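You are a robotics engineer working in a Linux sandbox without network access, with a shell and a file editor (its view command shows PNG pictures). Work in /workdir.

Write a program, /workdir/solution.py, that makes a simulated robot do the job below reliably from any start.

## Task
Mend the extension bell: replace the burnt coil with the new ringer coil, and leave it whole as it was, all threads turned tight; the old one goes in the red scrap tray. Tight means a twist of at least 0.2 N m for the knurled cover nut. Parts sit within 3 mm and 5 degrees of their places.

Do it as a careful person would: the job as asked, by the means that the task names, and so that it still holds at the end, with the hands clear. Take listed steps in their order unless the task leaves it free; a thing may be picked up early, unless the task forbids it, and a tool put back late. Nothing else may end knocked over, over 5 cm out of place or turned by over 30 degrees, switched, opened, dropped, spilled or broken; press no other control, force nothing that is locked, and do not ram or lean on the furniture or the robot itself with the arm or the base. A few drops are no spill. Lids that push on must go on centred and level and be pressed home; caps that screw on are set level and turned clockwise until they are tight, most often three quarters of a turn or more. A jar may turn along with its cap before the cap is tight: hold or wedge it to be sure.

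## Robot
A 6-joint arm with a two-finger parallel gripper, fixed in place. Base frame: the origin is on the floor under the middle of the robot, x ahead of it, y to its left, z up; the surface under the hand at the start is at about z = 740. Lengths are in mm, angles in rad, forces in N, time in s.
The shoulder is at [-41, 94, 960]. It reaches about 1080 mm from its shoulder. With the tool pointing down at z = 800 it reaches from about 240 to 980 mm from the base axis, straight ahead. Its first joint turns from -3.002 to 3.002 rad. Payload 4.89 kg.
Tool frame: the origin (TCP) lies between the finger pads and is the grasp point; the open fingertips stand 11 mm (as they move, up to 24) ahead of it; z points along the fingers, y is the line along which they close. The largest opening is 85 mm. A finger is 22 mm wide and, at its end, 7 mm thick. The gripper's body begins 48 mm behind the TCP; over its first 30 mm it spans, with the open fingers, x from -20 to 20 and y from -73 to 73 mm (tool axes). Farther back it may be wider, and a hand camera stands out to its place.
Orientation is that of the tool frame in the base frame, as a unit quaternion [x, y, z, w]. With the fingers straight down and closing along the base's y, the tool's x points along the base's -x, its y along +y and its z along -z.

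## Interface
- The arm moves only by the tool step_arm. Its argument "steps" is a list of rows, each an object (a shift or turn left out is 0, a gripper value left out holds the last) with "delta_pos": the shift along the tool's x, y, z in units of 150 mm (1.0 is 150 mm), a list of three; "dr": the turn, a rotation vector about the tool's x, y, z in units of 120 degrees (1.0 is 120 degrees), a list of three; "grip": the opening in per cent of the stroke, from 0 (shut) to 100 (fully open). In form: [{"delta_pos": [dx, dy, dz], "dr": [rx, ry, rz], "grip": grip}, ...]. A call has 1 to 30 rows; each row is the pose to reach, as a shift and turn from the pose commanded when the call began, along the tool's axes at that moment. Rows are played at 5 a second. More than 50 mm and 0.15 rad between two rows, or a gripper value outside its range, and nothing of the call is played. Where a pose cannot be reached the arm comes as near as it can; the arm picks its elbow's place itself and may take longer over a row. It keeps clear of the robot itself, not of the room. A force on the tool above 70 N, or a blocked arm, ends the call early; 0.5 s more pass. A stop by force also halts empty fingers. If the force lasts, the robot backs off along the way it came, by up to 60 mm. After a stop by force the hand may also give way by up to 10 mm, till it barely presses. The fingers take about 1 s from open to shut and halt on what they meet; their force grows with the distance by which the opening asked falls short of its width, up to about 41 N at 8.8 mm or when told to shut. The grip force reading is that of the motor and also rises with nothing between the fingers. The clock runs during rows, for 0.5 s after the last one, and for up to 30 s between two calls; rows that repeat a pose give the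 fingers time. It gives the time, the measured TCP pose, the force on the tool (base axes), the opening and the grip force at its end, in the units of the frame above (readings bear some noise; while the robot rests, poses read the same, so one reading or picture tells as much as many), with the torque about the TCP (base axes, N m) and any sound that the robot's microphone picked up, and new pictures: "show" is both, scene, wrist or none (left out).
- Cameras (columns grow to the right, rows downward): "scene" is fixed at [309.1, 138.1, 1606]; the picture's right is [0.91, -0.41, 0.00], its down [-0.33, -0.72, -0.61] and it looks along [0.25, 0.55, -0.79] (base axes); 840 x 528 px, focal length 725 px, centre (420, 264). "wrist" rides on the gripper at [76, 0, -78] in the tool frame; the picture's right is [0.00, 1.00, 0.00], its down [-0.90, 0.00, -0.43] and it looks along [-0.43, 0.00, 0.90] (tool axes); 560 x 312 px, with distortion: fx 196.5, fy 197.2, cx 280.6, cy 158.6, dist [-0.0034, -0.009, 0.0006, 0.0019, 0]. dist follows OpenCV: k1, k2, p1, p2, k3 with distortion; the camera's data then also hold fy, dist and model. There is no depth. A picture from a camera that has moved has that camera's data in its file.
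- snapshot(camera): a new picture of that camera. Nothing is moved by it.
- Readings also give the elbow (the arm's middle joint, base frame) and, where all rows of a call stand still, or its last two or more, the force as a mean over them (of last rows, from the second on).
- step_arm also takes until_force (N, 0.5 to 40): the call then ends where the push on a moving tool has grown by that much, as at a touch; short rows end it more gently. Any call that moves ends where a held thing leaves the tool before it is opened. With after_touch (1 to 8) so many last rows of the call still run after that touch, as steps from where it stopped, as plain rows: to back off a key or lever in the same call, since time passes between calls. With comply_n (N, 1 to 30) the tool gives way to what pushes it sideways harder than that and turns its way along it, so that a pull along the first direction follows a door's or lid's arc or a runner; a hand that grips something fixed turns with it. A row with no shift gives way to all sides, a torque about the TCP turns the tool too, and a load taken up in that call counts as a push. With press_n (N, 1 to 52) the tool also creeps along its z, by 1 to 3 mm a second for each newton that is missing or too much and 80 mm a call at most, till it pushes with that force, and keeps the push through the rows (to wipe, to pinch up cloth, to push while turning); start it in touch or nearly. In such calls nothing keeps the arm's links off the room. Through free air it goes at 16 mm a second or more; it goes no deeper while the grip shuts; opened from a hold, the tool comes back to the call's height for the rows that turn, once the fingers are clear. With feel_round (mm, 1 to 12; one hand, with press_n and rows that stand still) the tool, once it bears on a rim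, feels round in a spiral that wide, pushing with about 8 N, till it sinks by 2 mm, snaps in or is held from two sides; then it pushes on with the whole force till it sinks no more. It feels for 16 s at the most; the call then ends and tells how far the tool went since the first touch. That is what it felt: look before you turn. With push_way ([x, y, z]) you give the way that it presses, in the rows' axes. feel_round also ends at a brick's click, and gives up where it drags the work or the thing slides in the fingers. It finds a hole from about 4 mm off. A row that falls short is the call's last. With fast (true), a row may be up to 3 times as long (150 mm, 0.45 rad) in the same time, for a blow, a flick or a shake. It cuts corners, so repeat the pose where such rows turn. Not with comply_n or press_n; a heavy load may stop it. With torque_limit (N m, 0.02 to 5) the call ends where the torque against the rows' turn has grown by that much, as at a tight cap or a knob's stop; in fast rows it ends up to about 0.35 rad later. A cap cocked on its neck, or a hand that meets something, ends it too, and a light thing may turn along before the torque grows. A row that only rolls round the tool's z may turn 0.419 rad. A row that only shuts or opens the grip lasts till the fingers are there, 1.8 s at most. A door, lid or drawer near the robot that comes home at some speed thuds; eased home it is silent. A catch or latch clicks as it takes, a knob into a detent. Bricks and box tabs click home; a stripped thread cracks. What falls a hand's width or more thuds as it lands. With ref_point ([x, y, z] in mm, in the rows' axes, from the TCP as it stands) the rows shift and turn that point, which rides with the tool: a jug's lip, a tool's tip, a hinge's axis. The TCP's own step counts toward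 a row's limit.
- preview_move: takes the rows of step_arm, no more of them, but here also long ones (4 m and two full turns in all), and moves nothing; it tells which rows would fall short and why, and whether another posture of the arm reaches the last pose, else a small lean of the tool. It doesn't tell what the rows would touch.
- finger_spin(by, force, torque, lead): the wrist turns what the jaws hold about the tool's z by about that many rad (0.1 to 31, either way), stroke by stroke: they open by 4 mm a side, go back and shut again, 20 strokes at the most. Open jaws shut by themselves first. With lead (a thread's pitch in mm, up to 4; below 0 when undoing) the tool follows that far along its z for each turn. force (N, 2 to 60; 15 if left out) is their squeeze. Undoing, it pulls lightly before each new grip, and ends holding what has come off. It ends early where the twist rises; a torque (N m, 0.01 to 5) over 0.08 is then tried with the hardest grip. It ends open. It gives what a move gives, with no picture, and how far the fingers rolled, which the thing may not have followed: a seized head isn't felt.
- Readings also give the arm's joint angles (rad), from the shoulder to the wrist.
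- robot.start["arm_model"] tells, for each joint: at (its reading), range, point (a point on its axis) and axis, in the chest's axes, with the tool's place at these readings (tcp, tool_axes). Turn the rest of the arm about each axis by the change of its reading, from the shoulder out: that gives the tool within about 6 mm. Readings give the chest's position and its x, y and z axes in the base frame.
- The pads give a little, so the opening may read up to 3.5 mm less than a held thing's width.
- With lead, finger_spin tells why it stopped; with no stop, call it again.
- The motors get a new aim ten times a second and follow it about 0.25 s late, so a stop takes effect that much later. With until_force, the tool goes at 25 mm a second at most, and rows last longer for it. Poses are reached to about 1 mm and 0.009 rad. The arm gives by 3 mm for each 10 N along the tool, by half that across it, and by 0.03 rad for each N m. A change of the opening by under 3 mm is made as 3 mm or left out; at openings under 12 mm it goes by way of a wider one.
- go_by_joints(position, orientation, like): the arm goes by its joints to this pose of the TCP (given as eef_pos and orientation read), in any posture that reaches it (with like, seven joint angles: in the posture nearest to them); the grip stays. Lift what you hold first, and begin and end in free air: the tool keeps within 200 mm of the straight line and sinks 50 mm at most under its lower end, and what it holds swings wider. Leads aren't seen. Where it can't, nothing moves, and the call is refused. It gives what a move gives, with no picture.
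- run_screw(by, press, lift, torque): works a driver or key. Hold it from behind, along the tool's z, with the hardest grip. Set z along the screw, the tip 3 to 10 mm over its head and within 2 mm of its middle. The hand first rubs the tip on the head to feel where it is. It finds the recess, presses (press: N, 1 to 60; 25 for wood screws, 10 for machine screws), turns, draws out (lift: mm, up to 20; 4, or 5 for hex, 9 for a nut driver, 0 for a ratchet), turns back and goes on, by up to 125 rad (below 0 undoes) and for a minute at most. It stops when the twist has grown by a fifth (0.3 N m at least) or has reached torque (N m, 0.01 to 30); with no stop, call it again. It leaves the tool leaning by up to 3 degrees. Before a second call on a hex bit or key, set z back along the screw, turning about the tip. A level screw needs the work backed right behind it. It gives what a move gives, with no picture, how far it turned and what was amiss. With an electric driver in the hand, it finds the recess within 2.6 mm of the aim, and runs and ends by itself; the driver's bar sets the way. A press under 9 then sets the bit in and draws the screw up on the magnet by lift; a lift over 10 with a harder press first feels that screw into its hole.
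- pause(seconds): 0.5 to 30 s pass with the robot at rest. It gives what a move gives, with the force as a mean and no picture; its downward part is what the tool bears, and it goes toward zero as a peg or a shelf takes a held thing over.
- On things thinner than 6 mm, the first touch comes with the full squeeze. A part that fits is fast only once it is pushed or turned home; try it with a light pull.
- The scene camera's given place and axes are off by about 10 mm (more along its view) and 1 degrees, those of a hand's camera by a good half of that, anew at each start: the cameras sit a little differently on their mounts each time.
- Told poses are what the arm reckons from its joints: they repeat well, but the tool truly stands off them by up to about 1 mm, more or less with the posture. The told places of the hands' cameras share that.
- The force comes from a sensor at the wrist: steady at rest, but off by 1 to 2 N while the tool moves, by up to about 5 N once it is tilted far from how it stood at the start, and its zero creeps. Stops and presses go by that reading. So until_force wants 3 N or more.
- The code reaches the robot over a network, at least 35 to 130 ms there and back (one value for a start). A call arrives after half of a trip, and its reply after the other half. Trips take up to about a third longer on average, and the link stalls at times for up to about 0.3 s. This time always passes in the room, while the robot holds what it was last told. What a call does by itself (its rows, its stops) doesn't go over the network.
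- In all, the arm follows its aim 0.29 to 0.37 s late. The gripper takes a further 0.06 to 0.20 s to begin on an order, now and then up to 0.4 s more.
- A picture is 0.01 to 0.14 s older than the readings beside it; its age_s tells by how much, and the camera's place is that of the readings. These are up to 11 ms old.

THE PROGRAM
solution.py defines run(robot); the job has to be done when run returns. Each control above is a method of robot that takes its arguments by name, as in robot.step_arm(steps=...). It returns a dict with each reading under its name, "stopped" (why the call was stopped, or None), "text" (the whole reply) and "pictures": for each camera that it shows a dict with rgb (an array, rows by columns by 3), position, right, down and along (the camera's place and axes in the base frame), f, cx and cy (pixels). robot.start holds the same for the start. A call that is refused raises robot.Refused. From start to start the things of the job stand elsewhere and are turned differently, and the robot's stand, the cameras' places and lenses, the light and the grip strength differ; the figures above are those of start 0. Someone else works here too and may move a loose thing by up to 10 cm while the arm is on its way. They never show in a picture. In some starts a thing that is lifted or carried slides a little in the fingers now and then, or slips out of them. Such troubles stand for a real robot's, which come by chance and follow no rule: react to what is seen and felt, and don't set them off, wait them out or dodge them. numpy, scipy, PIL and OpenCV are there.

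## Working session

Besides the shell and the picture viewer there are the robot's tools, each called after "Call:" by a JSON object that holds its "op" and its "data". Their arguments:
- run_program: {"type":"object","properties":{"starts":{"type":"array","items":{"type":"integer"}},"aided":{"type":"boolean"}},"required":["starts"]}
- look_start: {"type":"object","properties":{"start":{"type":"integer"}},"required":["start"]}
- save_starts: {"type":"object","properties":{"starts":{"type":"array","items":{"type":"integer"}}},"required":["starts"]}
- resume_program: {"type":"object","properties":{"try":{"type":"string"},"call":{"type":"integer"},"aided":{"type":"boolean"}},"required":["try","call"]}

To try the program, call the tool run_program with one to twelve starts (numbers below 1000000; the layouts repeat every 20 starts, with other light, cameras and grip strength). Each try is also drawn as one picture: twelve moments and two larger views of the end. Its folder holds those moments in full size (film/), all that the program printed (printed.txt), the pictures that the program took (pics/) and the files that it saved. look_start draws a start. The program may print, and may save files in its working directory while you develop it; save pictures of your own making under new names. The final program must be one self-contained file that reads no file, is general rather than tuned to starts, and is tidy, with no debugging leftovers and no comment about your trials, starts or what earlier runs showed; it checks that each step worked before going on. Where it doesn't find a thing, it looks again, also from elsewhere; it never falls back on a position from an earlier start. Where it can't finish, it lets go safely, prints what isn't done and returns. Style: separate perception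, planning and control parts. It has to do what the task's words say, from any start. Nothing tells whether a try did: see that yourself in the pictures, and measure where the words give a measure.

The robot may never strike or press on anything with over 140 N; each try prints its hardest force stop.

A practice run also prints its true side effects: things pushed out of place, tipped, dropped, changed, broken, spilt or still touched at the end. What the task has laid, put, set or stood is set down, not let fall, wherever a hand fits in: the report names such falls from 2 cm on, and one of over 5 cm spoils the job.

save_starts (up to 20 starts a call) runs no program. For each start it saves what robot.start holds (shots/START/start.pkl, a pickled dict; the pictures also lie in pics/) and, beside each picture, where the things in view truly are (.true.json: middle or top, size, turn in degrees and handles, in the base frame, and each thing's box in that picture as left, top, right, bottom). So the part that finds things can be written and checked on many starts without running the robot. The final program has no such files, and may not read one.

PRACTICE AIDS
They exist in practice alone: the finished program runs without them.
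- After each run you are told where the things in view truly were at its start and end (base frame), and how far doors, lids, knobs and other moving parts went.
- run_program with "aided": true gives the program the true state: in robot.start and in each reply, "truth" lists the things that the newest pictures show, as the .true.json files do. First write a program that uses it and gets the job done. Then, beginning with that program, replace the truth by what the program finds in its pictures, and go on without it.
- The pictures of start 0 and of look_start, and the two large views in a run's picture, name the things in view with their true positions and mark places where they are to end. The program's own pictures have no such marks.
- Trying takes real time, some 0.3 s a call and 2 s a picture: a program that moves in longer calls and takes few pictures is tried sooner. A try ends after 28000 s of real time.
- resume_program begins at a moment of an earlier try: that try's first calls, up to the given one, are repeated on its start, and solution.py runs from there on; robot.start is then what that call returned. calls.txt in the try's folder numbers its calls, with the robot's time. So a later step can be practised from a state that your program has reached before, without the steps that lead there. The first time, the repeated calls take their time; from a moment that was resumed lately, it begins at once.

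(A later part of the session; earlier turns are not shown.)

```bash
cd /workdir; cat src/c_percept.py
```

```text
# ----------------------------------------------------------------------------------------------
# Perception
# ----------------------------------------------------------------------------------------------

# Leeways along and about x, y and z.
RESTING = (5, 5, 0.01, 1e-4, 1e-4, 0.06)
SEATED = (2, 2, 0.01, 1e-4, 1e-4, 0.035)
HELD = (1, 0.3, 0.01, 1e-4, 1e-4, 1e-4)
SLID = (4, 0.3, 4, 1e-4, 0.1, 1e-4)
RECOGNISED = 0.5


def fingertip(opening):
    """How far the fingertips stand ahead of the TCP at this opening."""
    return float(np.interp(opening, (0, 26, 41, 47, 60, 72, 85), (23.9, 23.5, 22.4, 21.3, 19, 15.8, 11)))


def finger_blocks(opening):
    """Corners of convex blocks, in the tool frame, that enclose the fingers and the palm."""
    tip, inner = fingertip(opening), opening / 2
    blocks = [grid((-20, 20), (-45, 45), (-70, -52))]
    for side in (-1, 1):
        pad = np.vstack([grid((-12, 12), (inner, inner + 9), (tip + 1,)),
                         grid((-12, 12), (inner, inner + 16), (tip - 39,))])
        link = np.vstack([grid((-15, 15), (inner + 1, inner + 21), (tip - 39,)),
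                          grid((-15, 15), (inner + 37,), (tip - 56,)), grid((-20, 20), (7, 55), (-66,))])
        blocks += [pad * (1, side, 1), link * (1, side, 1)]
    return blocks


class Mount:
    """How a camera truly sits, relative to its told place."""

    def __init__(self):
        self.error = np.eye(4)


class View:
    """One picture, free of lens distortion, with its camera's place."""

    def __init__(self, picture, mount):
        self.mount = mount
        axes = np.column_stack([picture["right"], picture["down"], picture["along"]])
        self.told = make_pose(picture["position"], Rotation.from_matrix(axes).as_matrix())
        self.lens = np.array([[picture["f"], 0, picture["cx"]],
                              [0, picture.get("fy", picture["f"]), picture["cy"]], [0, 0, 1]])
        rgb = np.asarray(picture["rgb"], np.float32)
        distortion = np.asarray(picture.get("dist", np.zeros(5)), float)
        maps = cv2.initUndistortRectifyMap(self.lens, distortion, None, self.lens, rgb.shape[1::-1], cv2.CV_32FC1)
        rgb = cv2.remap(rgb, *maps, cv2.INTER_CUBIC, borderMode=cv2.BORDER_REPLICATE).clip(0, 255)
        self.rgb = cv2.GaussianBlur(rgb, (0, 0), 0.7)
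        logs = np.log(self.rgb + 4)
        colour = np.dstack([logs[..., 0] - logs[..., 1], logs[..., 2] - logs[..., 1], logs[..., 1]])
        woody = cv2.inRange(colour, (0.05, -0.5, 3.9), (0.4, -0.12, 5.5)) > 0
        self.colour = colour - np.median(colour[woody] if woody.any() else colour.reshape(-1, 3), axis=0)
        self.clear = np.zeros(rgb.shape[:2], np.float32)
        self.clear[3:-3, 3:-3] = 1
        self.ceiling = np.zeros_like(self.clear)
        self._likeness = {}

    @property
    def pose(self):
        return self.told @ self.mount.error

    def project(self, points, poses=np.eye(4)):
        """Pixels of the points as placed by the pose, or by each pose."""
        matrix = self.lens @ (inverse(self.pose) @ poses)[..., :3, :]
        image = np.float32(points) @ np.float32(np.swapaxes(matrix[..., :3], -1, -2))
        image += np.float32(matrix[..., None, :, 3])
        return np.where(image[..., 2:] > 5, image[..., :2] / np.maximum(image[..., 2:], 5), np.float32(-99))

    def table_points(self):
        """For each pixel, where its ray meets the table's plane."""
        rows, columns = np.indices(self.clear.shape)
        rays = np.dstack([columns, rows, np.ones(rows.shape)]) @ (self.pose[:3, :3] @ np.linalg.inv(self.lens)).T
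        return origin(self.pose) + rays * (TABLE - self.pose[2, 3]) / np.minimum(rays[..., 2:], -1e-3)

    def region(self, points, margin):
        """The pixels of the points' convex hull, grown or shrunk by a margin in pixels."""
        hull = cv2.convexHull(self.project(points).clip(-3000, 3000).round().astype(np.int32))
        mask = cv2.fillConvexPoly(np.zeros(self.clear.shape, np.uint8), hull, 1)
        return cv2.polylines(mask, [hull], True, int(margin > 0), 2 * abs(margin)) > 0

    def hide(self, points, margin=1):
        """Leaves the convex hull of the points out of all measurements."""
        self.clear[self.region(points, margin)] = 0

    def roof(self, points):
        """Notes a face behind which no lower thing can be seen."""
        np.maximum(self.ceiling, points[:, 2].min() - 6, out=self.ceiling, where=self.region(points, 1))

    def sees(self, pixels, heights):
        """From 0 to 1, whether things at these heights, one for each row of pixels, are in sight."""
        return sample(self.clear, pixels) * (sample(self.ceiling, pixels) < heights[:, None])

    def likeness(self, material):
        """Per pixel, from 0 to 1, how well its colour fits the material."""
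        if material not in self._likeness:
            low, high = np.float32(MATERIALS[material])
            excess = (self.colour - self.colour.clip(low, high)) / COLOUR_BLUR
            self._likeness[material] = np.exp(-0.5 * (excess ** 2).sum(-1))
        return self._likeness[material]


def sample(image, pixels):
    """The image's values at the pixels (rows x columns x 2); 0 outside it."""
    return cv2.remap(image, np.ascontiguousarray(pixels, np.float32), None, cv2.INTER_LINEAR)


def facing(shape, poses, view):
    """The poses, with round things turned toward the camera, and the camera's place in their frames."""
    eye = np.einsum("...ji,...j->...i", poses[..., :3, :3], origin(view.pose) - origin(poses))
    if not shape.is_round:
        return poses, eye
    spin = flat_pose(np.zeros(3), np.arctan2(eye[..., 1], eye[..., 0]))
    return poses @ spin, np.stack([np.hypot(eye[..., 0], eye[..., 1]), 0 * eye[..., 0], eye[..., 2]], -1)


def faces_eye(points, normals, eye):
    """Cosine of the angle between each normal and the way to the eye."""
    return (eye @ normals.T - (points * normals).sum(1)) / np.linalg.norm(eye, axis=-1, keepdims=True)


def unshaded(shape, points, eye):
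    """For each eye and point, whether no other part of the thing lies between them."""
    result = True
    for height, radius in shape.shades:
        rays = eye[:, None] - points
        share = (height - points[:, 2]) / (rays[..., 2] + 1e-6)
        result &= (share < 1e-4) | (np.linalg.norm(points[:, :2] + share[..., None] * rays[..., :2], axis=-1) > radius)
    return result


def edge_pixels(shape, poses, eye, view):
    """Per pose and edge sample: its pixel, the normal that points off its face, whether it is
    in sight, and whether it lies on the outline. A crease belongs to the face that looks higher."""
    point, tangent, face, inward, neighbour = shape.edges.transpose(1, 0, 2)
    pixels = view.project(point, poses)
    normal = unit(view.project(point + tangent, poses) - pixels)[..., ::-1] * np.float32([1, -1])
    normal *= -np.sign(((view.project(point + inward, poses) - pixels) * normal).sum(-1, keepdims=True))
    outline = faces_eye(point, neighbour, eye) < 0.02
    higher = poses[..., 2, :3] @ (face - neighbour).T >= 0
    in_sight = (faces_eye(point, face, eye) > 0.05) & (outline | higher) & unshaded(shape, point, eye)
    in_sight &= view.sees(pixels, poses[:, 2, 3]) > 0.99
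    return pixels, normal, in_sight, outline


def contrast(a, b):
    return np.linalg.norm(a - b, axis=-1) / (0.25 * (a + b).sum(-1) + 25)


def match_edges(shape, pose, view, reach):
    """Seeks each edge sample within reach pixels across its edge.

    Returns the matched samples' base frame points, their found pixels, normals and weights.
    """
    poses, eye = facing(shape, pose[None], view)
    pixels, normal, in_sight, outline = (a[0] for a in edge_pixels(shape, poses, eye, view))
    steps = np.arange(-reach - 2.5, reach + 2.6, 0.5, dtype=np.float32)
    lines = pixels[:, None] + steps[:, None] * normal[:, None]
    rgb, like = sample(view.rgb, lines), sample(view.likeness(shape.material), lines)
    slope = np.linalg.norm(rgb[:, 2:] - rgb[:, :-2], axis=-1)
    before, here, after = slope[:, 3:-5], slope[:, 4:-4], slope[:, 5:-3]
    inside, outside = like[:, :-10], like[:, 10:]
    if shape is PLATE:
        trust = inside * sample(view.likeness("wood"), lines)[:, 10:] * outline[:, None]
    else:
        trust = (0.15 + 0.85 * inside) * (1 - 0.6 * outside * outline[:, None])
    trust *= np.minimum(contrast(rgb[:, :-10], rgb[:, 10:]) / 0.15, 1)
    trust *= (here >= before) & (here >= after) & (sample(view.clear, lines)[:, 5:-5] > 0.99)
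    best = np.argmax(trust * np.sqrt(here) * np.exp(-0.7 * (steps[5:-5] / reach) ** 2), axis=1)
    pick = np.arange(len(best)), best
    bend = np.minimum(before[pick] - 2 * here[pick] + after[pick], -1e-6)
    offset = steps[5:-5][best] + 0.25 * (before[pick] - after[pick]) / bend
    keep = in_sight & (trust[pick] > 0.05)
    found = pixels + offset[:, None] * normal
    return place(poses[0], shape.edges[keep, 0]), found[keep], normal[keep], trust[pick][keep]


def edge_errors(views, matches, motion):
    """Weighted distances in pixels from the matched points, moved by motion, to their edges."""
    return np.concatenate([((view.project(points, motion) - found) * normal).sum(1) * np.sqrt(weight)
                           for view, (points, found, normal, weight) in zip(views, matches)])


def solve(errors, start, reach):
    """The parameters, in units of their leeway, that make the errors least."""
    def residuals(x):
        return np.concatenate([errors(x) / 0.4, x])

    def jacobian(x):
        steps = 0.02 * np.eye(len(x))
        return np.column_stack([(residuals(x + step) - residuals(x - step)) / 0.04 for step in steps])

    def loss(squares):
        scale = np.full(len(squares), (0.6 * reach) ** 2)
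        scale[-len(start):] = 1e9
        ratio = 1 + squares / scale
        return np.array([scale * np.log(ratio), 1 / ratio, 0 * ratio])

    return least_squares(residuals, start, jacobian, loss=loss, max_nfev=6).x


def refine(shape, pose, views, leeway, axes=np.eye(3), reaches=(6, 4, 2, 2)):
    """Fits the pose to the edges. leeway: how far it may shift along and turn about the axes."""
    def moved(x):
        change = x * leeway
        return nudged(pose, np.concatenate([axes @ change[:3], axes @ change[3:]]))

    x = np.zeros(6)
    for reach in reaches:
        matches = [match_edges(shape, moved(x), view, reach) for view in views]
        back = inverse(moved(x))
        x = solve(lambda trial: edge_errors(views, matches, moved(trial) @ back), x, reach)
    return moved(x)


def calibrate(bell, views):
    """Fits the hand camera's mount and the bell's pose together to the outline of the plate."""
    mount = views[0].mount

    def moved(x):
        mount.error = nudged(np.eye(4), x[:6] * (6, 6, 10, 0.012, 0.012, 0.012))
        return nudged(bell, (10 * x[6], 10 * x[7], 0, 0, 0, 0.1 * x[8]))

    x = np.zeros(9)
    for reach in (16, 12, 8, 5, 3, 2, 2):
        pose = moved(x)
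        matches = [match_edges(PLATE, pose, view, reach) for view in views]
        x = solve(lambda trial: edge_errors(views, matches, moved(trial) @ inverse(pose)), x, reach)
    return moved(x)


def outline_support(bell, views):
    """How many samples of the plate's outline the views bear out to within a pixel."""
    matches = [match_edges(PLATE, bell, view, 2) for view in views]
    near = [np.abs(((view.project(points) - found) * normal).sum(1)) < 1
            for view, (points, found, normal, _) in zip(views, matches)]
    return int(sum(weight[ok].sum() for (*_, weight), ok in zip(matches, near)))


def looks_right(shape, view, pixels, normals, poses, eye):
    """How well the colour at each pixel fits a face with that normal, and how far the face mirrors the table."""
    like = sample(view.likeness(shape.material), pixels)
    if shape.material != "steel":
        return like, 0
    up, eye = poses[:, 2, :3], unit(eye)
    ray_rise = 2 * (eye @ normals.T) * (up @ normals.T) - (up * eye).sum(1, keepdims=True)
    mirrors = np.clip(0.5 - 2 * ray_rise, 0, 1)
    return np.maximum(like, mirrors * sample(view.likeness("mirrored wood"), pixels)), mirrors


def bore_mark(shape, poses, eye, view):
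    """For each pose, a factor that falls below 1 where a bore should be in sight but is not dark."""
    missing = 0.0
    for bore in shape.bores:
        pixels = view.project(bore, poses)
        light = sample(view.colour, pixels)[..., 2]
        dark = np.clip((np.sort(light[:, 1:])[:, 1] - light[:, 0]) / 0.5, 0, 1)
        head_on = unit(eye)[:, 2] * np.sign(bore[0, 2])
        seen_through = np.interp(head_on, (0.88, 0.94), (0, 1)) * (1 - 0.8 * np.abs(poses[:, 2, 2]))
        in_sight = np.interp(head_on, (0.2, 0.5), (0, 1)) * view.sees(pixels, poses[:, 2, 3])[:, 0]
        missing = missing + in_sight * (1 - seen_through) * (1 - dark) * 2 / len(shape.bores)
    return 1 - 0.55 * missing


def score(shape, poses, views, gap=1.5, lying=False):
    """For each pose, from 0 to 1, how well the views show the thing there. The yoke's bores are dark
    only when it is lying about."""
    total, weights = 0, 1e-6
    for view in views:
        turned, eye = facing(shape, poses, view)
        point, normal = shape.skin.transpose(1, 0, 2)
        pixels = view.project(point, turned)
        like, _ = looks_right(shape, view, pixels, normal, turned, eye)
        area = faces_eye(point, normal, eye).clip(0) * (0.2 + (turned[:, 2, :3] @ normal.T).clip(0))
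        area *= unshaded(shape, point, eye)
        seen = area * view.sees(pixels, poses[:, 2, 3])
        skin = (seen * like).sum(1) / (seen.sum(1) + 1e-6)
        pixels, across, in_sight, outline = edge_pixels(shape, turned, eye, view)
        inner, outer = pixels - gap * across, pixels + gap * across
        like, mirrors = looks_right(shape, view, inner, shape.edges[:, 2], turned, eye)
        edge = np.minimum(contrast(sample(view.rgb, inner), sample(view.rgb, outer)) / 0.2, 1)
        edge *= (0.3 + 0.7 * like) * (1 - 0.6 * sample(view.likeness(shape.material), outer) * outline)
        counts = in_sight * (1 - 0.6 * mirrors)
        edge = (edge * counts).sum(1) / (counts.sum(1) + 3)
        mark = (0.3 * skin + 0.7 * edge) * (bore_mark(shape, turned, eye, view) if lying or shape is NUT else 1)
        weight = (seen.sum(1) / (area.sum(1) + 1e-6)) ** 2
        total, weights = total + weight * mark, weights + weight
    return total / np.maximum(weights, min(0.4 * len(views), 1.2))


def is_hidden(shape, pose, view):
    """Whether too little of the thing would be in sight at that pose to judge by."""
    return view.sees(view.project(0.8 * shape.corners, pose[None]), pose[None, 2, 3]).mean() < 0.6


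def pattern_score(pattern, poses, views):
    """For each pose, from 0 to 1, how well the views show the pattern's colours there."""
    result = 1.0
    for material, points in pattern.items():
        shown, seen = 0, 0
        for view in views:
            pixels = view.project(points, poses)
            clear = sample(view.clear, pixels)
            shown, seen = shown + (clear * sample(view.likeness(material), pixels)).sum(1), seen + clear.sum(1)
        result = result * shown / np.maximum(seen, 0.5 * len(points))
    return result ** (1 / len(pattern))


def in_batches(mark, poses, *arguments):
    return np.concatenate([mark(poses[i:i + 2000], *arguments) for i in range(0, len(poses), 2000)])


def climb(mark, seeds, leeway, axes=np.eye(3), keep=8, rounds=7):
    """Improves the best seeds by random trials. mark(poses, gap) rates poses, more sharply for a
    smaller gap. Returns the surviving poses and their marks, the best first."""
    random = np.random.default_rng(0)
    order = np.argsort(-in_batches(mark, seeds, 3.0))
    cells = [tuple(cell) for cell in np.round(origin(seeds[order[:40 * keep]]) / 15)]
    crowding = np.array([cells[:i].count(cell) for i, cell in enumerate(cells)])
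    poses = seeds[order[np.flatnonzero(crowding < 8)[:keep]]]
    for step, gap in enumerate(np.linspace(3, 1.5, rounds)):
        changes = random.normal(size=(len(poses), 24, 6)) * leeway * 0.7 ** step
        changes[:, 0] = 0
        trials = nudged(poses[:, None], changes @ np.kron(np.eye(2), axes.T))
        marks = in_batches(mark, trials.reshape(-1, 4, 4), gap).reshape(len(poses), -1)
        order = np.argsort(-marks.max(1))[:max(4, int(0.7 * len(poses)))]
        poses, marks = trials[order, marks.argmax(1)[order]], marks.max(1)[order]
    return poses, marks


def outline_score(poses, views, gap):
    """For each pose of the bell, how many samples of its outline have plate inside and table outside."""
    total = 0
    for view in views:
        pixels, across, in_sight, outline = edge_pixels(PLATE, *facing(PLATE, poses, view), view)
        inside = sample(view.likeness("plate"), pixels - 1.5 * gap * across)
        outside = sample(view.likeness("wood"), pixels + 1.5 * gap * across)
        total = total + (inside * outside * in_sight * outline).sum(1)
    return total


def outline_mismatch(bell, views):
    """On the plate's worst side, the share of samples that show plate beyond its edge or table within it."""
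    shares = []
    for out, points in PLATE_SIDES:
        wrong, seen = 0, 0
        for view, (material, beyond) in itertools.product(views, (("plate", 14), ("wood", -6))):
            pixels = view.project(points + beyond * out + 12 * Z, bell[None])
            clear = sample(view.clear, pixels)
            wrong, seen = wrong + (clear * sample(view.likeness(material), pixels)).sum(), seen + clear.sum() / 2
        shares.append(wrong / max(seen, 10))
    return max(shares)


def follow_plate(bell, views):
    """The bell's pose, which may have been pushed a little from the given one, and its outline's support."""
    seeds = nudged(bell, grid(spread(66, 6), spread(66, 6), (0,), (0,), (0,), spread(0.3, 0.06)))
    pushed, _ = climb(lambda poses, gap: outline_score(poses, views, gap), seeds, np.array([2, 2, 0, 0, 0, 0.02]))
    leeway = np.array([2, 2, 1e-3, 1e-5, 1e-5, 0.015])
    near, far = (refine(PLATE, start, views, leeway, reaches=(7, 4, 2, 2)) for start in (bell, pushed[0]))
    near_support, far_support = outline_support(near, views), outline_support(far, views)
    return (far, far_support) if far_support > 1.1 * near_support + 5 else (near, near_support)


def showing(views, material, points):
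    """For each point, the share of the views that show the material at or near it."""
    shown, seen = 0, 0
    for view in views:
        pixels = view.project(points)
        columns, rows = np.round(pixels).astype(int).clip(0, np.array(view.clear.shape[::-1]) - 1).T
        clear = view.clear[rows, columns] * (view.ceiling[rows, columns] < points[:, 2])
        shown = shown + clear * cv2.dilate(cv2.blur(view.likeness(material), (3, 3)), np.ones((7, 7)))[rows, columns]
        seen = seen + clear
    return shown / np.maximum(seen, 1)


def square_about(centre, reach, pitch, height=TABLE):
    return grid(spread(2 * reach, pitch) + centre[0], spread(2 * reach, pitch) + centre[1], (height,))


def seek_pattern(pattern, views, centre, reach):
    """The likeliest pose of the pattern on the table near the centre, and its score."""
    material, marks = next(iter(pattern.items()))
    points = square_about(centre, reach, 10)
    points = points[np.argsort(-showing(views, material, points + marks[0, 2] * Z))[:1500]]
    seeds = flat_pose(points[:, None], np.arange(0, 2 * math.pi, math.pi / 12)).reshape(-1, 4, 4)
    poses, scores = climb(lambda trials, _: pattern_score(pattern, trials, views), seeds,
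                          np.array([8, 8, 0, 0, 0, 0.12]), keep=30)
    return poses[0], float(scores[0])


def same_spin(shape, pose, like):
    """A round thing's spin cannot be seen, so it keeps that of the other pose."""
    if not shape.is_round:
        return pose
    return make_pose(origin(pose), swing(like[:3, 2], pose[:3, 2]) @ like[:3, :3])


def locate(shape, guess, views, leeway, axes=np.eye(3)):
    """The thing's pose within about the leeway of the guess, and its score."""
    leeway = np.array(leeway, float)
    wide = leeway * (leeway > (1, 1, 1, 0.03, 0.03, 0.03))
    changes = np.random.default_rng(0).uniform(-1.5, 1.5, (300, 6)) * wide
    changes[0] = 0
    seeds = nudged(guess, changes @ np.kron(np.eye(2), axes.T))
    poses, _ = climb(lambda trials, gap: score(shape, trials, views, gap), seeds, 0.4 * wide, axes, 4, 5)
    pose = same_spin(shape, refine(shape, poses[0], views, leeway, axes, (3, 2, 2)), guess)
    return pose, float(score(shape, pose[None], views)[0])


def seek_standing(shape, views, supports):
    """Searches for a round thing that stands on one of the support points. Returns its pose and score."""
    likely = supports[np.argsort(-showing(views, shape.material, supports + shape.size[2] * Z))[:1500]]
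    poses, _ = climb(lambda trials, gap: score(shape, trials, views, gap), make_pose(likely + shape.size[2] / 2 * Z),
                     np.array([4, 4, 0, 0, 0, 0]), keep=30)
    return locate(shape, poses[0], views, RESTING)


def resting_axes(shape):
    """Orientations in which the thing may be lying, in groups that differ only in their heading."""
    if shape is NUT:
        ways = [(0 * X, 1), (40 * X, 8), (90 * X, 14), (140 * X, 8), (180 * X, 1)]
    elif shape.is_round:
        ways = [(0 * X, 1), (45 * X, 8), (90 * X, 14)]
    else:
        ways = [(0 * X, 34), (90 * X, 34), (90 * Y if shape is COVER else 45 * X, 18)]
    groups = []
    for tilt, count in ways:
        headings = np.arange(count) * 2 * math.pi / count
        half_will_do = shape is not NUT and count > 8
        groups.append(turn(np.outer(headings[:count // 2] if half_will_do else headings, Z)) @ turn(np.radians(tilt)))
    return groups


def look_alikes(shape, pose):
    """Poses that a search easily mistakes for this one: rolled over, or slid along."""
    if shape is YOKE:
        rolls = turn(np.outer(np.radians(np.arange(0, 180, 20)), X))
        return (pose @ make_pose(np.outer(np.arange(-27, 28, 9), X)[:, None], rolls)).reshape(-1, 4, 4)
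    return np.array([pose, upturned(pose)])


def seek(shape, views, supports, guesses, plausibility):
    """Searches for a thing lying anyhow on one of the support points, or near one of the guesses.

    Returns its pose and its score.
    """
    seeds = [np.reshape(guesses, (-1, 4, 4))]
    for group in resting_axes(shape):
        height = extent(shape, group[0], Z)
        shown = showing(views, shape.material, supports + 1.8 * height * Z)
        likely = supports[np.argsort(-shown)[:np.clip(np.sum(shown > 0.35), 80, 800)]]
        seeds.append(make_pose(likely[:, None] + height * Z, group).reshape(-1, 4, 4))

    def mark(poses, gap):
        return score(shape, poses, views, gap, lying=True) * plausibility(poses)

    leeway = np.array([4, 4, 4, 0.18, 0.18, 0.12])
    poses, _ = climb(mark, np.concatenate(seeds), leeway, keep=70, rounds=9)
    rivals = np.concatenate([look_alikes(shape, pose) for pose in poses])
    poses, _ = climb(mark, rivals, 0.8 * leeway, keep=24, rounds=9)
    poses = np.array([poses[0]] + [refine(shape, pose, views, leeway, reaches=(3, 2)) for pose in poses[:3]])
    marks = mark(poses, 1.5)
    best = np.argmax(marks + (-0.04, 0, 0, 0))
    return poses[best], float(marks[best])


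def cover_face(pose, normal, views):
    """How clearly a long face of the cover shows the slots, the hole of its top and the rim of its
    open side: each from -1 to 1, 0 if unseen."""
    points = 24.5 * normal + grid(spread(62, 2), spread(50, 2)) @ np.array([X, np.cross(normal, X)])
    total, weights = np.zeros(3), 0.1
    for view in views:
        weight = unit(origin(view.pose) - place(pose, [24.5 * normal])[0]) @ pose[:3, :3] @ normal - 0.1
        pixels = view.project(points, pose).reshape(31, 25, 2)
        if weight > 0 and sample(view.clear, pixels).mean() > 0.95:
            light = sample(view.colour, pixels)[..., 2]
            across = light.mean(0)
            slots = across[[4, 5, -6, -5]].mean() - across[8:17].mean()
            hole = light[[10, 20, 15, 15], [12, 12, 8, 16]].min() - light[14:17, 11:14].min()
            rim = min(side[:3].max() - side[3:5].mean() for side in (across, across[::-1]))
            total += weight * np.clip(np.array([slots, hole, rim]) / (0.07, 0.1, 0.2) - 1, -1, 1)
            weights += weight
    return total / weights


def handicap(shape, poses):
    """An upturned nut's boss is faint, so the nut counts as upright only by a clear margin."""
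    return 0.06 * (shape is NUT) * (poses[..., 2, 2] > 0.7)


def settled(shape, pose, views, support):
    """The pose laid exactly on a support of that height, either way up, if it nearly rests there."""
    rest = at_rest(shape, pose, support)
    change = difference(pose, rest)
    if not -4 < change[2] < 6 or np.linalg.norm(change[3:]) > 0.4:
        return pose
    fits = [locate(shape, way, views, RESTING) for way in (rest, upturned(rest))]
    rest, mark = max(fits, key=lambda fit: fit[1] - handicap(shape, fit[0]))
    sunk = change[2] > 1.5
    return rest if mark > score(shape, pose[None], views)[0] - (0.2 if sunk else 0.04) else pose


def right_way_up(shape, pose, views):
    """Settles what the outline leaves open: which of the thing's like faces is its top."""
    if shape is not COVER:
        ways = np.array([pose, upturned(pose)])
        return ways[np.argmax(score(shape, ways, views) - handicap(shape, ways) if shape is NUT else ways[:, 2, 2])]
    slots, hole, rim = np.array([cover_face(pose, turn(k * math.pi / 2 * X) @ Z, views) for k in range(4)]).T

    def evidence(top):
        return slots[(top + 1) % 4] + slots[(top + 3) % 4] + hole[top] + max(rim[(top + 2) % 4], -0.2)

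    return pose @ make_pose(axes=turn(max(range(4), key=evidence) * math.pi / 2 * X))


def chart(views, points):
    """For each point of the table's plane (rows x columns x 3): whether it is bare table, and
    whether something stands there or hides it."""
    seen, wood, floor = np.zeros((3,) + points.shape[:2])
    for view in views:
        pixels = view.project(points.reshape(-1, 3)).reshape(points.shape[:2] + (2,))
        clear, colour = sample(view.clear, pixels), sample(view.colour, pixels)
        seen += clear
        wood += clear * sample(view.likeness("wood"), pixels)
        floor += clear * ((colour[..., 1] < -0.1) & (colour[..., 0] < 0.2))
    return wood > 0.5 * seen - 0.1 * np.sign(seen - 0.5), wood + floor < 0.5 * seen - 0.1
```

```bash
cd /workdir; cat src/d_plan.py
```

```text
# ----------------------------------------------------------------------------------------------
# Planning
# ----------------------------------------------------------------------------------------------

class Site:
    """What is known of the table and the things on it, with maps in cells of 2 mm."""
    CELL, CELLS = 2.0, 700

    def __init__(self):
        self.bell = self.tray = None
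        self.corner = np.zeros(2)
        self.bare = np.zeros((self.CELLS, self.CELLS), bool)
        self.foreign = np.zeros(self.bare.shape, np.float32)
        self.nut = Part("cover nut", NUT, STUD + 70 * Z, bite=13)
        self.cover = Part("coil cover", COVER, STUD + 37.5 * Z, bite=21)
        self.yoke = Part("yoke bar", YOKE, STUD + 52.5 * Z, bite=6.5)
        self.parts = [self.nut, self.cover, self.yoke]

    def seat_of(self, part):
        return self.bell @ make_pose(part.seat)

    def pose_of(self, part):
        return self.seat_of(part) if part.pose is None else part.pose

    def rise_of(self, part):
        """How far above its seat a part stands on its pins; None if it is not on them."""
        offset = origin(self.pose_of(part)) - origin(self.seat_of(part))
        return offset[2] if np.linalg.norm(offset[:2]) < 3 and abs(offset[2]) < 10 else None

    def put(self, part, pose):
        """Notes where a part was seen. One that is squarely on its pins stands exactly over its seat."""
        part.pose, part.lost = pose, False
        rise, seat = self.rise_of(part), self.seat_of(part)
        aligned = part.shape.is_round or abs(pose[:3, 0] @ seat[:3, 1]) < math.sin(math.radians(4))
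        if rise is not None and (part is self.nut or aligned and pose[2, 2] > 0.97):
            part.pose = shifted(seat, rise * Z) if rise > 2.5 else None

    def cells(self, points):
        return np.round((points[..., :2] - self.corner) / self.CELL).astype(np.int32).clip(0, self.CELLS - 1)

    def read(self, raster, points):
        cells = self.cells(points)
        return raster[cells[..., 1], cells[..., 0]]

    def footprint(self, points):
        mask = np.zeros(self.bare.shape, np.uint8)
        return cv2.fillConvexPoly(mask, cv2.convexHull(self.cells(points)), 1) > 0

    def widened(self, raster, margin):
        size = 2 * round(margin / self.CELL) + 1
        return cv2.dilate(np.float32(raster), cv2.getStructuringElement(cv2.MORPH_ELLIPSE, (size, size)))

    def room(self, mask):
        """For each cell, the distance to the nearest one outside the mask."""
        return cv2.distanceTransform(np.uint8(mask), cv2.DIST_L2, 5) * self.CELL

    def survey(self, views):
        """Maps the bare table. Whatever is there besides the known things is taken to rise steeply
        from its border."""
        self.corner = origin(self.bell)[:2] - self.CELL * self.CELLS / 2
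        steps = np.arange(self.CELLS) * self.CELL
        points = grid(steps + self.corner[0], steps + self.corner[1], (TABLE,)).reshape(self.CELLS, self.CELLS, 3)
        known = self.blocks() + ([] if self.tray is None else [place(self.tray, TRAY_RIM)])
        for view, block in itertools.product(views, known):
            view.hide(np.vstack([block, block * (1, 1, 0) + TABLE * Z]), 3)
        bare, taken = chart(views, points.transpose(1, 0, 2))
        bare |= self.widened(np.any([self.footprint(block) for block in known], axis=0), 25) > 0
        taken = self.room(self.widened(self.room(taken) > 5, 45)) > 40
        self.bare = (self.room(self.widened(bare, 5)) > 5) & ~taken
        self.foreign = np.float32(np.minimum(2 * self.room(taken) + 10, 280) * taken)

    def blocks(self, without=None):
        """The bell and its parts, as points whose hull is filled up to their height."""
        parts = [part for part in self.parts if part is not without and not part.lost]
        return ([place(self.bell, block) for block in BELL_BLOCKS]
                + [place(self.pose_of(part), part.shape.corners) for part in parts])

    def heights(self, without=None):
        """Height above the table of the highest thing in each cell."""
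        heights = self.foreign.copy()
        if self.bell is None:
            return heights
        if self.tray is not None:
            heights[self.footprint(place(self.tray, TRAY_RIM))] = TRAY_RIM[0, 2]
            heights[self.footprint(place(self.tray, TRAY_RIM * 0.88))] = TRAY_FLOOR
        for block in self.blocks(without):
            np.maximum(heights, block[:, 2].max() - TABLE, out=heights, where=self.footprint(block))
        return heights

    def open_table(self, reach):
        """Points of the table round the bell where nothing tall is known to stand."""
        points = square_about(origin(self.bell), reach, 4)
        return points[(self.read(self.foreign, points) < 90) & (self.read(self.heights() - self.foreign, points) < 5)]

    def supports(self, centre, reach, part):
        """Points near the centre on which the part may have come to rest."""
        points = square_about(centre, reach, 5)
        heights = self.heights(part) * (self.foreign == 0)
        low, high = (self.read(raster, points) for raster in (-self.widened(-heights, 8), self.widened(heights, 8)))
        uneven = high - low > 8
        return np.vstack([points + low[:, None] * Z, points[uneven] + np.minimum(high, low + 16)[uneven, None] * Z])

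    def support_under(self, pose, part):
        """The height of what lies under the pose, pins aside."""
        heights = self.heights(part) * (self.foreign == 0)
        return TABLE + self.read(self.widened(-self.widened(-heights, 6), 6), origin(pose))

    def veil(self, view, part):
        """Tells the view what the known things hide. Large foreign things and the cover's edges and
        slots are left out, as they look like steel parts."""
        view.ceiling[self.read(self.widened(self.foreign > 90, 48), view.table_points()) > 0] = TABLE + 24
        for block in self.blocks(part):
            top = block[block[:, 2] > block[:, 2].max() - 3]
            if len(top) > 2:
                view.roof(top)
        if part is self.yoke:
            for tip in PIN_TIPS:
                view.hide(place(self.bell, [tip, (*tip[:2], 57)]), 2)
        if part is not self.cover and not self.cover.lost:
            corners = place(self.pose_of(self.cover), COVER.corners)
            view.clear[view.region(corners, 2) & ~view.region(corners[np.argsort(corners[:, 2])[4:]], -2)] = 0

    def plausibility(self, part, ruled_out):
        """A function that rates poses of the part: 0 where it would be afloat or inside something, and
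        less than 1 on a pin's tip, among other things, or where it could not be taken before."""
        shape, heights = part.shape, self.heights(part) * (self.foreign == 0)
        solid = -self.widened(-heights, 6) * (part is not self.cover)
        props = self.widened(heights, max(shape.size) / 2)
        familiar = np.where(self.widened(self.bare, 15) > 0, 1, 0.8)
        others = [origin(self.pose_of(other)) for other in self.parts if other is not part and not other.lost]
        pins = place(self.bell, PIN_TIPS)

        def near(poses, points):
            return (np.linalg.norm(origin(poses)[:, None] - np.reshape(points, (-1, 3)), axis=-1) < 9).sum(1)

        def rate(poses):
            middle, bottom = origin(poses), lowest(shape, poses) - TABLE
            in_plate = np.all(np.abs(place(inverse(self.bell) @ poses, shape.corners)) < (86, 76, 8), axis=-1).any(1)
            possible = ((bottom > -5) & (bottom < self.read(props, middle) + 9) & ~in_plate
                        & (middle[:, 2] - TABLE > self.read(solid, middle) + min(shape.size) / 2 - 4)
                        & (near(poses, others + ruled_out) == 0))
            off_pin = np.linalg.norm((middle[:, None] - pins)[..., :2], axis=-1).min(1)
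            askew = shape.is_round & (off_pin < 13) & ((off_pin > 2.5) | (np.abs(poses[:, 2, 2]) < 0.93))
            return possible * self.read(familiar, middle) * 0.8 ** askew * 0.95 ** near(poses, part.doubted)

        return rate


class Kinematics:
    """The arm's joints, from the model that the robot gives of itself."""
    ELBOW, WRIST_BEND, ROLL = 2, 4, 5

    def __init__(self, start):
        model = start["arm_model"]
        self.moving = np.flatnonzero(np.any(model["axis"], axis=1))
        chest = make_pose(start["chest position"], np.transpose(start["chest axes"]))
        self.axes = unit(np.array(model["axis"])[self.moving] @ chest[:3, :3].T)
        self.points = place(chest, np.array(model["point"])[self.moving])
        self.home = chest @ make_pose(model["tcp"], Rotation.from_matrix(np.transpose(model["tool_axes"])).as_matrix())
        self.rest = np.array(model["at"])[self.moving]
        self.limits = np.array(model["range"])[self.moving] + (0.12, -0.12)
        self.limits[self.ELBOW, 0] = 0.33
        self.limits[self.WRIST_BEND] = self.rest[self.WRIST_BEND] + np.array([-1.1, 1.1])

    def outward(self, point):
        """The level direction from the arm's foot to the point."""
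        return unit((point - self.points[0]) * (1, 1, 0))

    def bearing(self, point):
        return math.atan2(*self.outward(point)[1::-1])

    def forward(self, joints):
        """The tool's pose, and each joint's point and axis."""
        motion, points, axes = np.eye(4), [], []
        for point, axis, rotation in zip(self.points, self.axes, turn(self.axes * (joints - self.rest)[:, None])):
            points.append(motion[:3, :3] @ point + motion[:3, 3])
            axes.append(motion[:3, :3] @ axis)
            motion = motion @ make_pose(point - rotation @ point, rotation)
        return motion @ self.home, np.array(points), np.array(axes)

    def solve(self, goal):
        """Joint angles, well within their ranges, that reach the goal in the usual posture, or None."""
        joints = self.rest.copy()
        slew = wrapped(self.bearing(origin(goal)) - self.bearing(origin(self.home)))
        upright = make_pose(axes=swing(goal[:3, 2], -Z) @ goal[:3, :3])
        joints[0] += slew
        joints[self.ROLL] += slew - heading_of(upright) + heading_of(self.home)
        for _ in range(25):
            pose, points, axes = self.forward(joints)
            error = difference(pose, goal) * (1, 1, 1, 300, 300, 300)
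            if np.linalg.norm(error) < 1:
                joints[self.ROLL] = wrapped(joints[self.ROLL])
                return joints if np.all((joints > self.limits[:, 0]) & (joints < self.limits[:, 1])) else None
            jacobian = np.hstack([np.cross(axes, origin(pose) - points), 300 * axes]).T
            step = np.linalg.solve(jacobian.T @ jacobian + 100 * np.eye(6), jacobian.T @ error)
            joints += step / max(1, np.abs(step).max() / 0.5)
            joints[self.ELBOW] = max(joints[self.ELBOW], 0.2)
        return None


@functools.lru_cache(maxsize=64)
def hand_points(*openings):
    """Points on the outside of the hand and its camera, in the tool frame."""
    points = [grid((-24, 0, 24), (-45, -15, 15, 45), (-46,)), grid((-36, 36), (-45, -15, 15, 45), (-64,)),
              grid((55, 80, 105), (-30, 0, 30), (-58,)), grid((112,), (-30, 0, 30), (-75, -110)),
              *[circle(60, 16, -back * Z) for back in range(84, 190, 22)]]
    for opening, side in itertools.product(openings, (-1, 1)):
        tip, inner = fingertip(opening), opening / 2
        finger = [grid((-11, -4, 4, 11), (inner, inner + 7), (tip,)),
                  grid((-11, 0, 11), (inner, inner + 12), (tip - 18,)),
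                  grid((-14, 0, 14), (inner, inner + 21), (tip - 39,)),
                  grid((-20, 0, 20), (inner + 33,), (tip - 58,))]
        points.append(np.vstack(finger) * (1, side, 1))
    return np.vstack(points)


def surface_points(shape):
    return np.vstack([shape.corners, shape.skin[:, 0], shape.edges[:, 0]])


def backed(tool, length):
    """The tool's pose drawn back along its fingers."""
    return shifted(tool, -length * tool[:3, 2])


@dataclass(eq=False)
class Grasp:
    in_hand: np.ndarray  # the part's pose in the tool frame
    up: np.ndarray       # the direction of its highest face, in the tool frame
    width: float
    opening: float
    cost: float
    square: bool         # straight from above, at its middle


def closing_directions(shape, pose):
    if not shape.is_round:
        axes = [axis for axis, size in zip(pose[:3, :3].T, shape.size) if size <= 80]
    elif abs(pose[2, 2]) > 0.7:
        axes = list(circle(1, 24)[:12] @ pose[:3, :3].T)
    else:
        axes = [unit(np.cross(pose[:3, 2], Z)), pose[:3, 2]]
    return [side * axis for axis in axes for side in (-1, 1) if abs(axis[2]) < 0.7]


def grasps(part, pose, pitches):
    """Ways to take the part. A pitched hand takes it by the upper edge toward which it leans back."""
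    shape = part.shape
    up = upward(shape, pose)
    for closing in closing_directions(shape, pose):
        if abs(closing @ up) > 0.5:
            continue
        along = np.cross(closing, up)
        across = shape.is_round or abs(closing @ pose[:3, 0]) < 0.5
        top, half_length, width = extent(shape, pose, up), extent(shape, pose, along), 2 * extent(shape, pose, closing)
        shallows = (0, 2.5, part.bite - 8) if min(part.bite, 2 * top) > 16 else (0, 2.5)
        for pitch, slide, shallow, gap in itertools.product(pitches, (0, -1, 1), shallows, (16, 7)):
            if pitch and shallow > 3:
                continue
            ahead = -math.cos(pitch) * up - math.sin(pitch) * along
            if pitch:
                # Only the pads' lower corners reach a flat thing.
                back = -11 * math.sin(pitch) if top < 10 else math.copysign(max(half_length - 14, 0), pitch)
                depth = min(6, (top - 11 * abs(math.sin(pitch)) - 1.5) / math.cos(pitch))
                tips = max(top - 14, 0) * up + back * along + depth * ahead
            else:
                tips = (top - min(part.bite, 2 * top - 2.5)) * up
            tips = tips + slide * max(5, 0.4 * half_length) * along - shallow * ahead
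            axes = np.column_stack([np.cross(closing, ahead), closing, ahead])
            tool = make_pose(origin(pose) + tips - fingertip(width) * ahead, axes)
            cost = pitch ** 2 + abs(slide) + 0.3 * math.sqrt(shallow) + 0.3 * (gap < 10) + 3 * (width > 70)
            square = across and not pitch and not slide and shallow < 3
            yield Grasp(inverse(tool) @ pose, up @ axes, width, min(width + gap, 85), cost, square)


def turns_to_upright(shape, up):
    """Quarter turns in the jaws that right a part whose own direction up points upward."""
    if shape is COVER:
        return 0 if up[2] > 0.7 else 1 if abs(up[0]) > 0.7 else 2
    if shape is NUT:
        return 0 if up[2] > 0.7 else 1 if up[2] > -0.7 else 2
    return 0 if abs(up[2]) > 0.7 else 1


def set_down_pose(shape, in_hand, up, heading, point):
    """The tool's pose that stands the held thing on the point, with its direction up upward."""
    axes = pointing_down(heading) @ swing(up, -Z) @ in_hand[:3, :3]
    return make_pose(point + extent(shape, make_pose(axes=axes), Z) * Z, axes) @ inverse(in_hand)


def harmless_drop(shape):
    return 9 if shape is NUT else 2


def can_set_down(shape, grasp, up):
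    """Whether the hand keeps off a bare table when it stands the thing on it with that direction upward."""
    hand_depth = -(hand_points(round(grasp.width), round(grasp.opening)) @ up).min()
    return hand_depth + 1 + origin(grasp.in_hand) @ up - extent(shape, grasp.in_hand, up) < harmless_drop(shape)


class Planner:
    """Chooses viewpoints, grasps, places to set things down and the ways between them."""
    PITCHES = tuple(np.radians([0, 12, -12, 24, -24, 35, -35, 45, -45, 55, -55]))
    MOST_LEAN = math.radians(57)

    def __init__(self, site, kinematics):
        self.site, self.kinematics = site, kinematics

    def terrain(self, without, margin):
        return self.site.widened(self.site.heights(without), margin)

    def clearance(self, terrain, poses, points):
        points = place(poses, points)
        return (points[..., 2] - TABLE - self.site.read(terrain, points)).min(-1)

    def posture(self, terrain, tool):
        """Joint angles for the pose, if it is in reach with the wrist clear of the terrain."""
        joints = self.kinematics.solve(tool)
        if joints is None:
            return None
        wrist = np.vstack([circle(45, 6, point - 65 * Z) for point in self.kinematics.forward(joints)[1][3:5]])
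        return joints if self.clearance(terrain, np.eye(4), wrist) > 5 else None

    def workable(self, terrain, tool, rise=45):
        """Whether the tool can come to the pose along its fingers, and from that high."""
        back = backed(tool, 45)
        poses = tool, back, shifted(back, (rise + 45 * tool[2, 2] + 40 * math.hypot(*tool[:2, 2])) * Z)
        return (self.clearance(terrain, back, hand_points(0)) > 0
                and all(self.posture(terrain, pose) is not None for pose in poses))

    def roll_at(self, tool):
        """How far the last joint is from the middle of its range when the tool points down like this."""
        return abs(wrapped(self.kinematics.bearing(origin(tool)) + math.pi - 0.15 - heading_of(tool)))

    def viewpoint(self, target, roll, height, offset=(0, 0), without=None):
        """A pose, as near as may be over the target, from which to look at it; None if there is none."""
        terrain, hand = self.terrain(without, 15), hand_points(85)
        axes = pointing_down(self.kinematics.bearing(target) + math.pi + roll)
        over = np.array([*target[:2], TABLE + height]) + axes[:, :2] @ offset
        for back, rise in sorted(itertools.product(range(0, 260, 20), range(0, 100, 20)), key=sum):
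            tool = make_pose(over - back * self.kinematics.outward(target) + rise * Z, axes)
            if self.clearance(terrain, tool, hand) > 20 and self.posture(terrain, tool) is not None:
                return tool
        return None

    def detour(self, tool):
        """How far outward a pose that is too near the arm's foot has to be moved."""
        outward = self.kinematics.outward(origin(tool))
        return next((length for length in range(0, 100, 15)
                     if self.kinematics.solve(shifted(tool, length * outward)) is not None), 0)

    def route(self, start, joints, goal, points, without, margin):
        """Poses from above the start to above the goal that keep the points just clear of the terrain."""
        final = self.kinematics.solve(goal)
        lean = Rotation.from_matrix(swing(start[:3, 2], goal[:3, 2])).as_rotvec()
        roll = heading_of(make_pose(axes=(turn(lean) @ start[:3, :3]).T @ goal[:3, :3]))
        if final is not None:
            change = final - joints
            roll += 2 * math.pi * round((change[Kinematics.ROLL] - change[0] - roll) / (2 * math.pi))
        count = math.ceil(max(distance(start, goal) / 22, (np.linalg.norm(lean) + abs(roll)) / 0.13, 1))
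        share = np.linspace(0, 1, count + 1)[:, None]
        poses = make_pose(origin(start) + share * (origin(goal) - origin(start)),
                          turn(share * lean) @ start[:3, :3] @ turn(share * roll * Z))
        outward = np.array([self.kinematics.outward(point) for point in origin(poses)])
        detour = ramped(np.array([self.detour(pose) for pose in poses]), 15)
        poses = shifted(poses, np.minimum(detour, 15 * count * np.minimum(share, 1 - share)[:, 0])[:, None] * outward)
        needed = poses[:, 2, 3] + margin - self.clearance(self.terrain(without, 12), poses, points)
        poses[:, 2, 3] = ramped(np.maximum(ndimage.maximum_filter1d(needed, 3), poses[:, 2, 3]), 20)
        return poses

    def clear_grasps(self, part, pose, pitches):
        """The grasps whose hand keeps off the other things, with the tool's pose for each. A grasp costs
        more if it is cramped, if the camera cannot see the part, or if it has failed before."""
        tight, snug, wide = (self.terrain(part, margin) for margin in (2, 6, 20))
        sight = np.linspace(20 * Z, (76, 0, -100), 12)[2:-3]
        for grasp in grasps(part, pose, pitches):
            tool, hand = pose @ inverse(grasp.in_hand), hand_points(round(grasp.width), round(grasp.opening))
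            if tool[2, 2] < -math.cos(self.MOST_LEAN) and self.clearance(tight, tool, hand) > 0.8:
                grasp.cost += (1.5 * (self.clearance(snug, tool, hand) < 0.8)
                               + 0.25 * (self.clearance(wide, tool, hand) < 0.8)
                               + 0.5 * (self.clearance(tight, tool, sight) < 0)
                               + 4 * sum(np.abs((old - tool) * (40, 40, 40, 1)).max() < 8 for old in part.failed))
                yield grasp, tool

    def square_grasp(self, part, pose=None, upright=True):
        """The best grasp from straight above, of an upright part if that is asked; None if there is none."""
        pose = self.site.pose_of(part) if pose is None else pose
        if upright and turns_to_upright(part.shape, pose[2, :3]):
            return None
        options = [(grasp, tool) for grasp, tool in self.clear_grasps(part, pose, (0,)) if grasp.square]
        options.sort(key=lambda option: option[0].cost + 0.1 * self.roll_at(option[1]))
        terrain = self.terrain(part, 2)
        return next((grasp for grasp, tool in options if self.workable(terrain, tool)), None)

    def free_spots(self, part, near, room):
        """Points of bare table near a place that have about that much room round them, the best first."""
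        site = self.site
        points = square_about(origin(site.bell), 450, 10)
        free = site.read(site.room(site.bare & (site.heights(part) == 0)), points)
        inland = site.read(site.room(ndimage.binary_fill_holes(site.bare)), points)
        radius = np.linalg.norm((points - self.kinematics.points[0])[:, :2], axis=1)
        past_gongs = place(inverse(site.bell), points)[:, 1] + 20
        cost = (np.linalg.norm((points - near)[:, :2], axis=1) + 6 * (room - free).clip(0) + 2 * (110 - inland).clip(0)
                + 0.5 * past_gongs.clip(0) + 4 * (radius - 790).clip(0) + 2 * (380 - radius).clip(0))
        cost[free < max(part.shape.size) / 2 + 12] = np.inf
        for _ in range(6):
            if np.isfinite(cost.min()):
                best = points[cost.argmin()]
                yield best
                cost[np.linalg.norm(points - best, axis=1) < 50] = np.inf

    def set_downs(self, part, in_hand, up, opening, points, heading):
        """Workable tool poses that stand the held part on one of the points, turned as little as may be
        from the heading. Where the fingers would meet the table first, the part stays a little above it."""
        terrain = self.terrain(part, 5)
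        hand = hand_points(round(2 * extent(part.shape, in_hand, Y)), round(opening))
        for point, change in itertools.product(points, sorted(np.radians(np.arange(-150, 181, 30)), key=abs)):
            tool = set_down_pose(part.shape, in_hand, up, heading + change, point)
            short = max(0, 1 - self.clearance(terrain, tool, hand))
            if short < harmless_drop(part.shape) and self.workable(terrain, tool):
                yield shifted(tool, short * Z)

    def regrasps(self, part, pose):
        """Grasps with the direction to turn upward, those first that bring the part nearest to upright.
        A yoke on its edge is only tipped past its balance."""
        options, now = [], turns_to_upright(part.shape, pose[2, :3])
        turns = turn([0 * Y, math.pi / 2 * Y, -math.pi / 2 * Y] + [0.84 * X, -0.84 * X] * (part.shape is YOKE))
        for grasp, tool in self.clear_grasps(part, pose, self.PITCHES):
            for up in turns @ grasp.up:
                lean = math.acos(np.clip(-up[2], -1, 1))
                left = turns_to_upright(part.shape, up @ grasp.in_hand[:3, :3])
                if lean < 1.17 and left <= now and grasp.cost < 4.5 and can_set_down(part.shape, grasp, up):
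                    cost = 6 * left + grasp.cost + lean ** 2 + 0.02 * self.roll_at(tool)
                    options.append((cost, left, grasp, tool, up))
        return [option[1:] for option in sorted(options, key=lambda option: option[0])]

    def can_go_on(self, part, pose, terrain):
        """Whether a part set down like this can be taken for fitting, or be turned further."""
        left = turns_to_upright(part.shape, pose[2, :3])
        if not left:
            return self.square_grasp(part, pose) is not None
        better = [tool for after, _, tool, _ in self.regrasps(part, pose) if after < left]
        return any(self.workable(terrain, tool) for tool in better[:16])

    def regrasp(self, part):
        """A grasp, the tool's pose that then sets the part down where and how it is easier to take, and
        the direction in the tool frame that then points up. None if there is no such grasp."""
        pose, terrain = self.site.pose_of(part), self.terrain(part, 2)
        spots = list(self.free_spots(part, origin(pose), 115))[:3]
        tried = set()
        for _, grasp, tool, up in self.regrasps(part, pose):
            key = tuple(np.round(np.concatenate([tool[:3, 1:3].ravel(), up]), 1))
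            if key not in tried and self.workable(terrain, tool):
                for goal in self.set_downs(part, grasp.in_hand, up, grasp.opening, spots, heading_of(tool)):
                    if self.can_go_on(part, at_rest(part.shape, goal @ grasp.in_hand, TABLE), terrain):
                        return grasp, goal, up
            tried.add(key)
        return None

    def drags(self, part):
        """Level shifts that would bring the part into the open, the most promising first."""
        site, pose = self.site, self.site.pose_of(part)
        heights, points = site.heights(part), place(pose, surface_points(part.shape))
        room = site.room((heights < points[:, 2].min() - TABLE + 4) & (site.bare | (heights > 0)))

        def cost(shift):
            moved = points + np.linspace(0, 1, 8)[:, None, None] * shift
            overlap = (site.read(heights, moved) > moved[..., 2] - TABLE + 4).mean(1)
            return 300 * overlap.mean() + 0.1 * np.linalg.norm(shift) - site.read(room, moved[-1]).clip(0, 30).mean()

        ways = flat_pose(np.zeros(3), heading_of(site.bell) + np.radians(np.arange(0, 360, 22.5)))[:, :3, 0]
        return sorted(np.vstack([length * ways for length in (20, 35, 50, 70)]), key=cost)[:16]

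    def dragging(self, part):
        """The tool's pose that has the shut fingertips on the part's top, and the shift to drag it by."""
        pose, terrain, hand = self.site.pose_of(part), self.terrain(part, 2), hand_points(0)
        top = origin(pose) + extent(part.shape, pose, Z) * Z
        options = []
        for heading, lean, aside in grid(np.radians(np.arange(0, 360, 15)), (0, -0.25, 0.25), (0, -5, 5)):
            axes = pointing_down(heading_of(self.site.bell) + heading)
            tool = backed(make_pose(top + aside * axes[:, 1], axes @ turn(lean * X)), fingertip(0))
            options.append((4 * abs(lean) + 0.2 * abs(aside) + 0.2 * self.roll_at(tool), tool))
        tools = np.array([tool for _, tool in sorted(options, key=lambda option: option[0])])
        for shift in self.drags(part):
            ways = shifted(tools[:, None], np.outer(np.linspace(0, 1, 8), shift))
            for tool in tools[self.clearance(terrain, ways, hand).min(1) > 0]:
                if self.workable(terrain, tool):
                    return tool, shift
        raise Trouble(f"there is no way to take the {part.name} where it lies")

    def fitting_pose(self, part, in_hand, heading):
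        """The tool's pose that has the held part on its seat."""
        axes = levelled(part.shape, make_pose(axes=pointing_down(heading) @ in_hand[:3, :3]))[:3, :3]
        return make_pose(origin(self.site.seat_of(part)), axes) @ inverse(in_hand)

    def fitting_turn(self, part, in_hand):
        """0 or pi: the tool's heading relative to the bell's. The parts go back the way round they
        were; over a coil, the camera stays above the plate."""
        if part.shape is COIL:
            first = math.pi * (part.seat[0] > 0)
        elif part.shape is NUT:
            over = make_pose(origin(self.site.bell), pointing_down(heading_of(self.site.bell)))
            first = math.pi * (self.roll_at(over) > math.pi / 2)
        else:
            first = math.pi * (in_hand[0, 0] < 0)
        terrain = self.terrain(part, 2)
        for half_turn in (first, math.pi - first):
            if self.workable(terrain, self.fitting_pose(part, in_hand, heading_of(self.site.bell) + half_turn), 85):
                return half_turn
        raise Trouble("the bell is out of reach")
```

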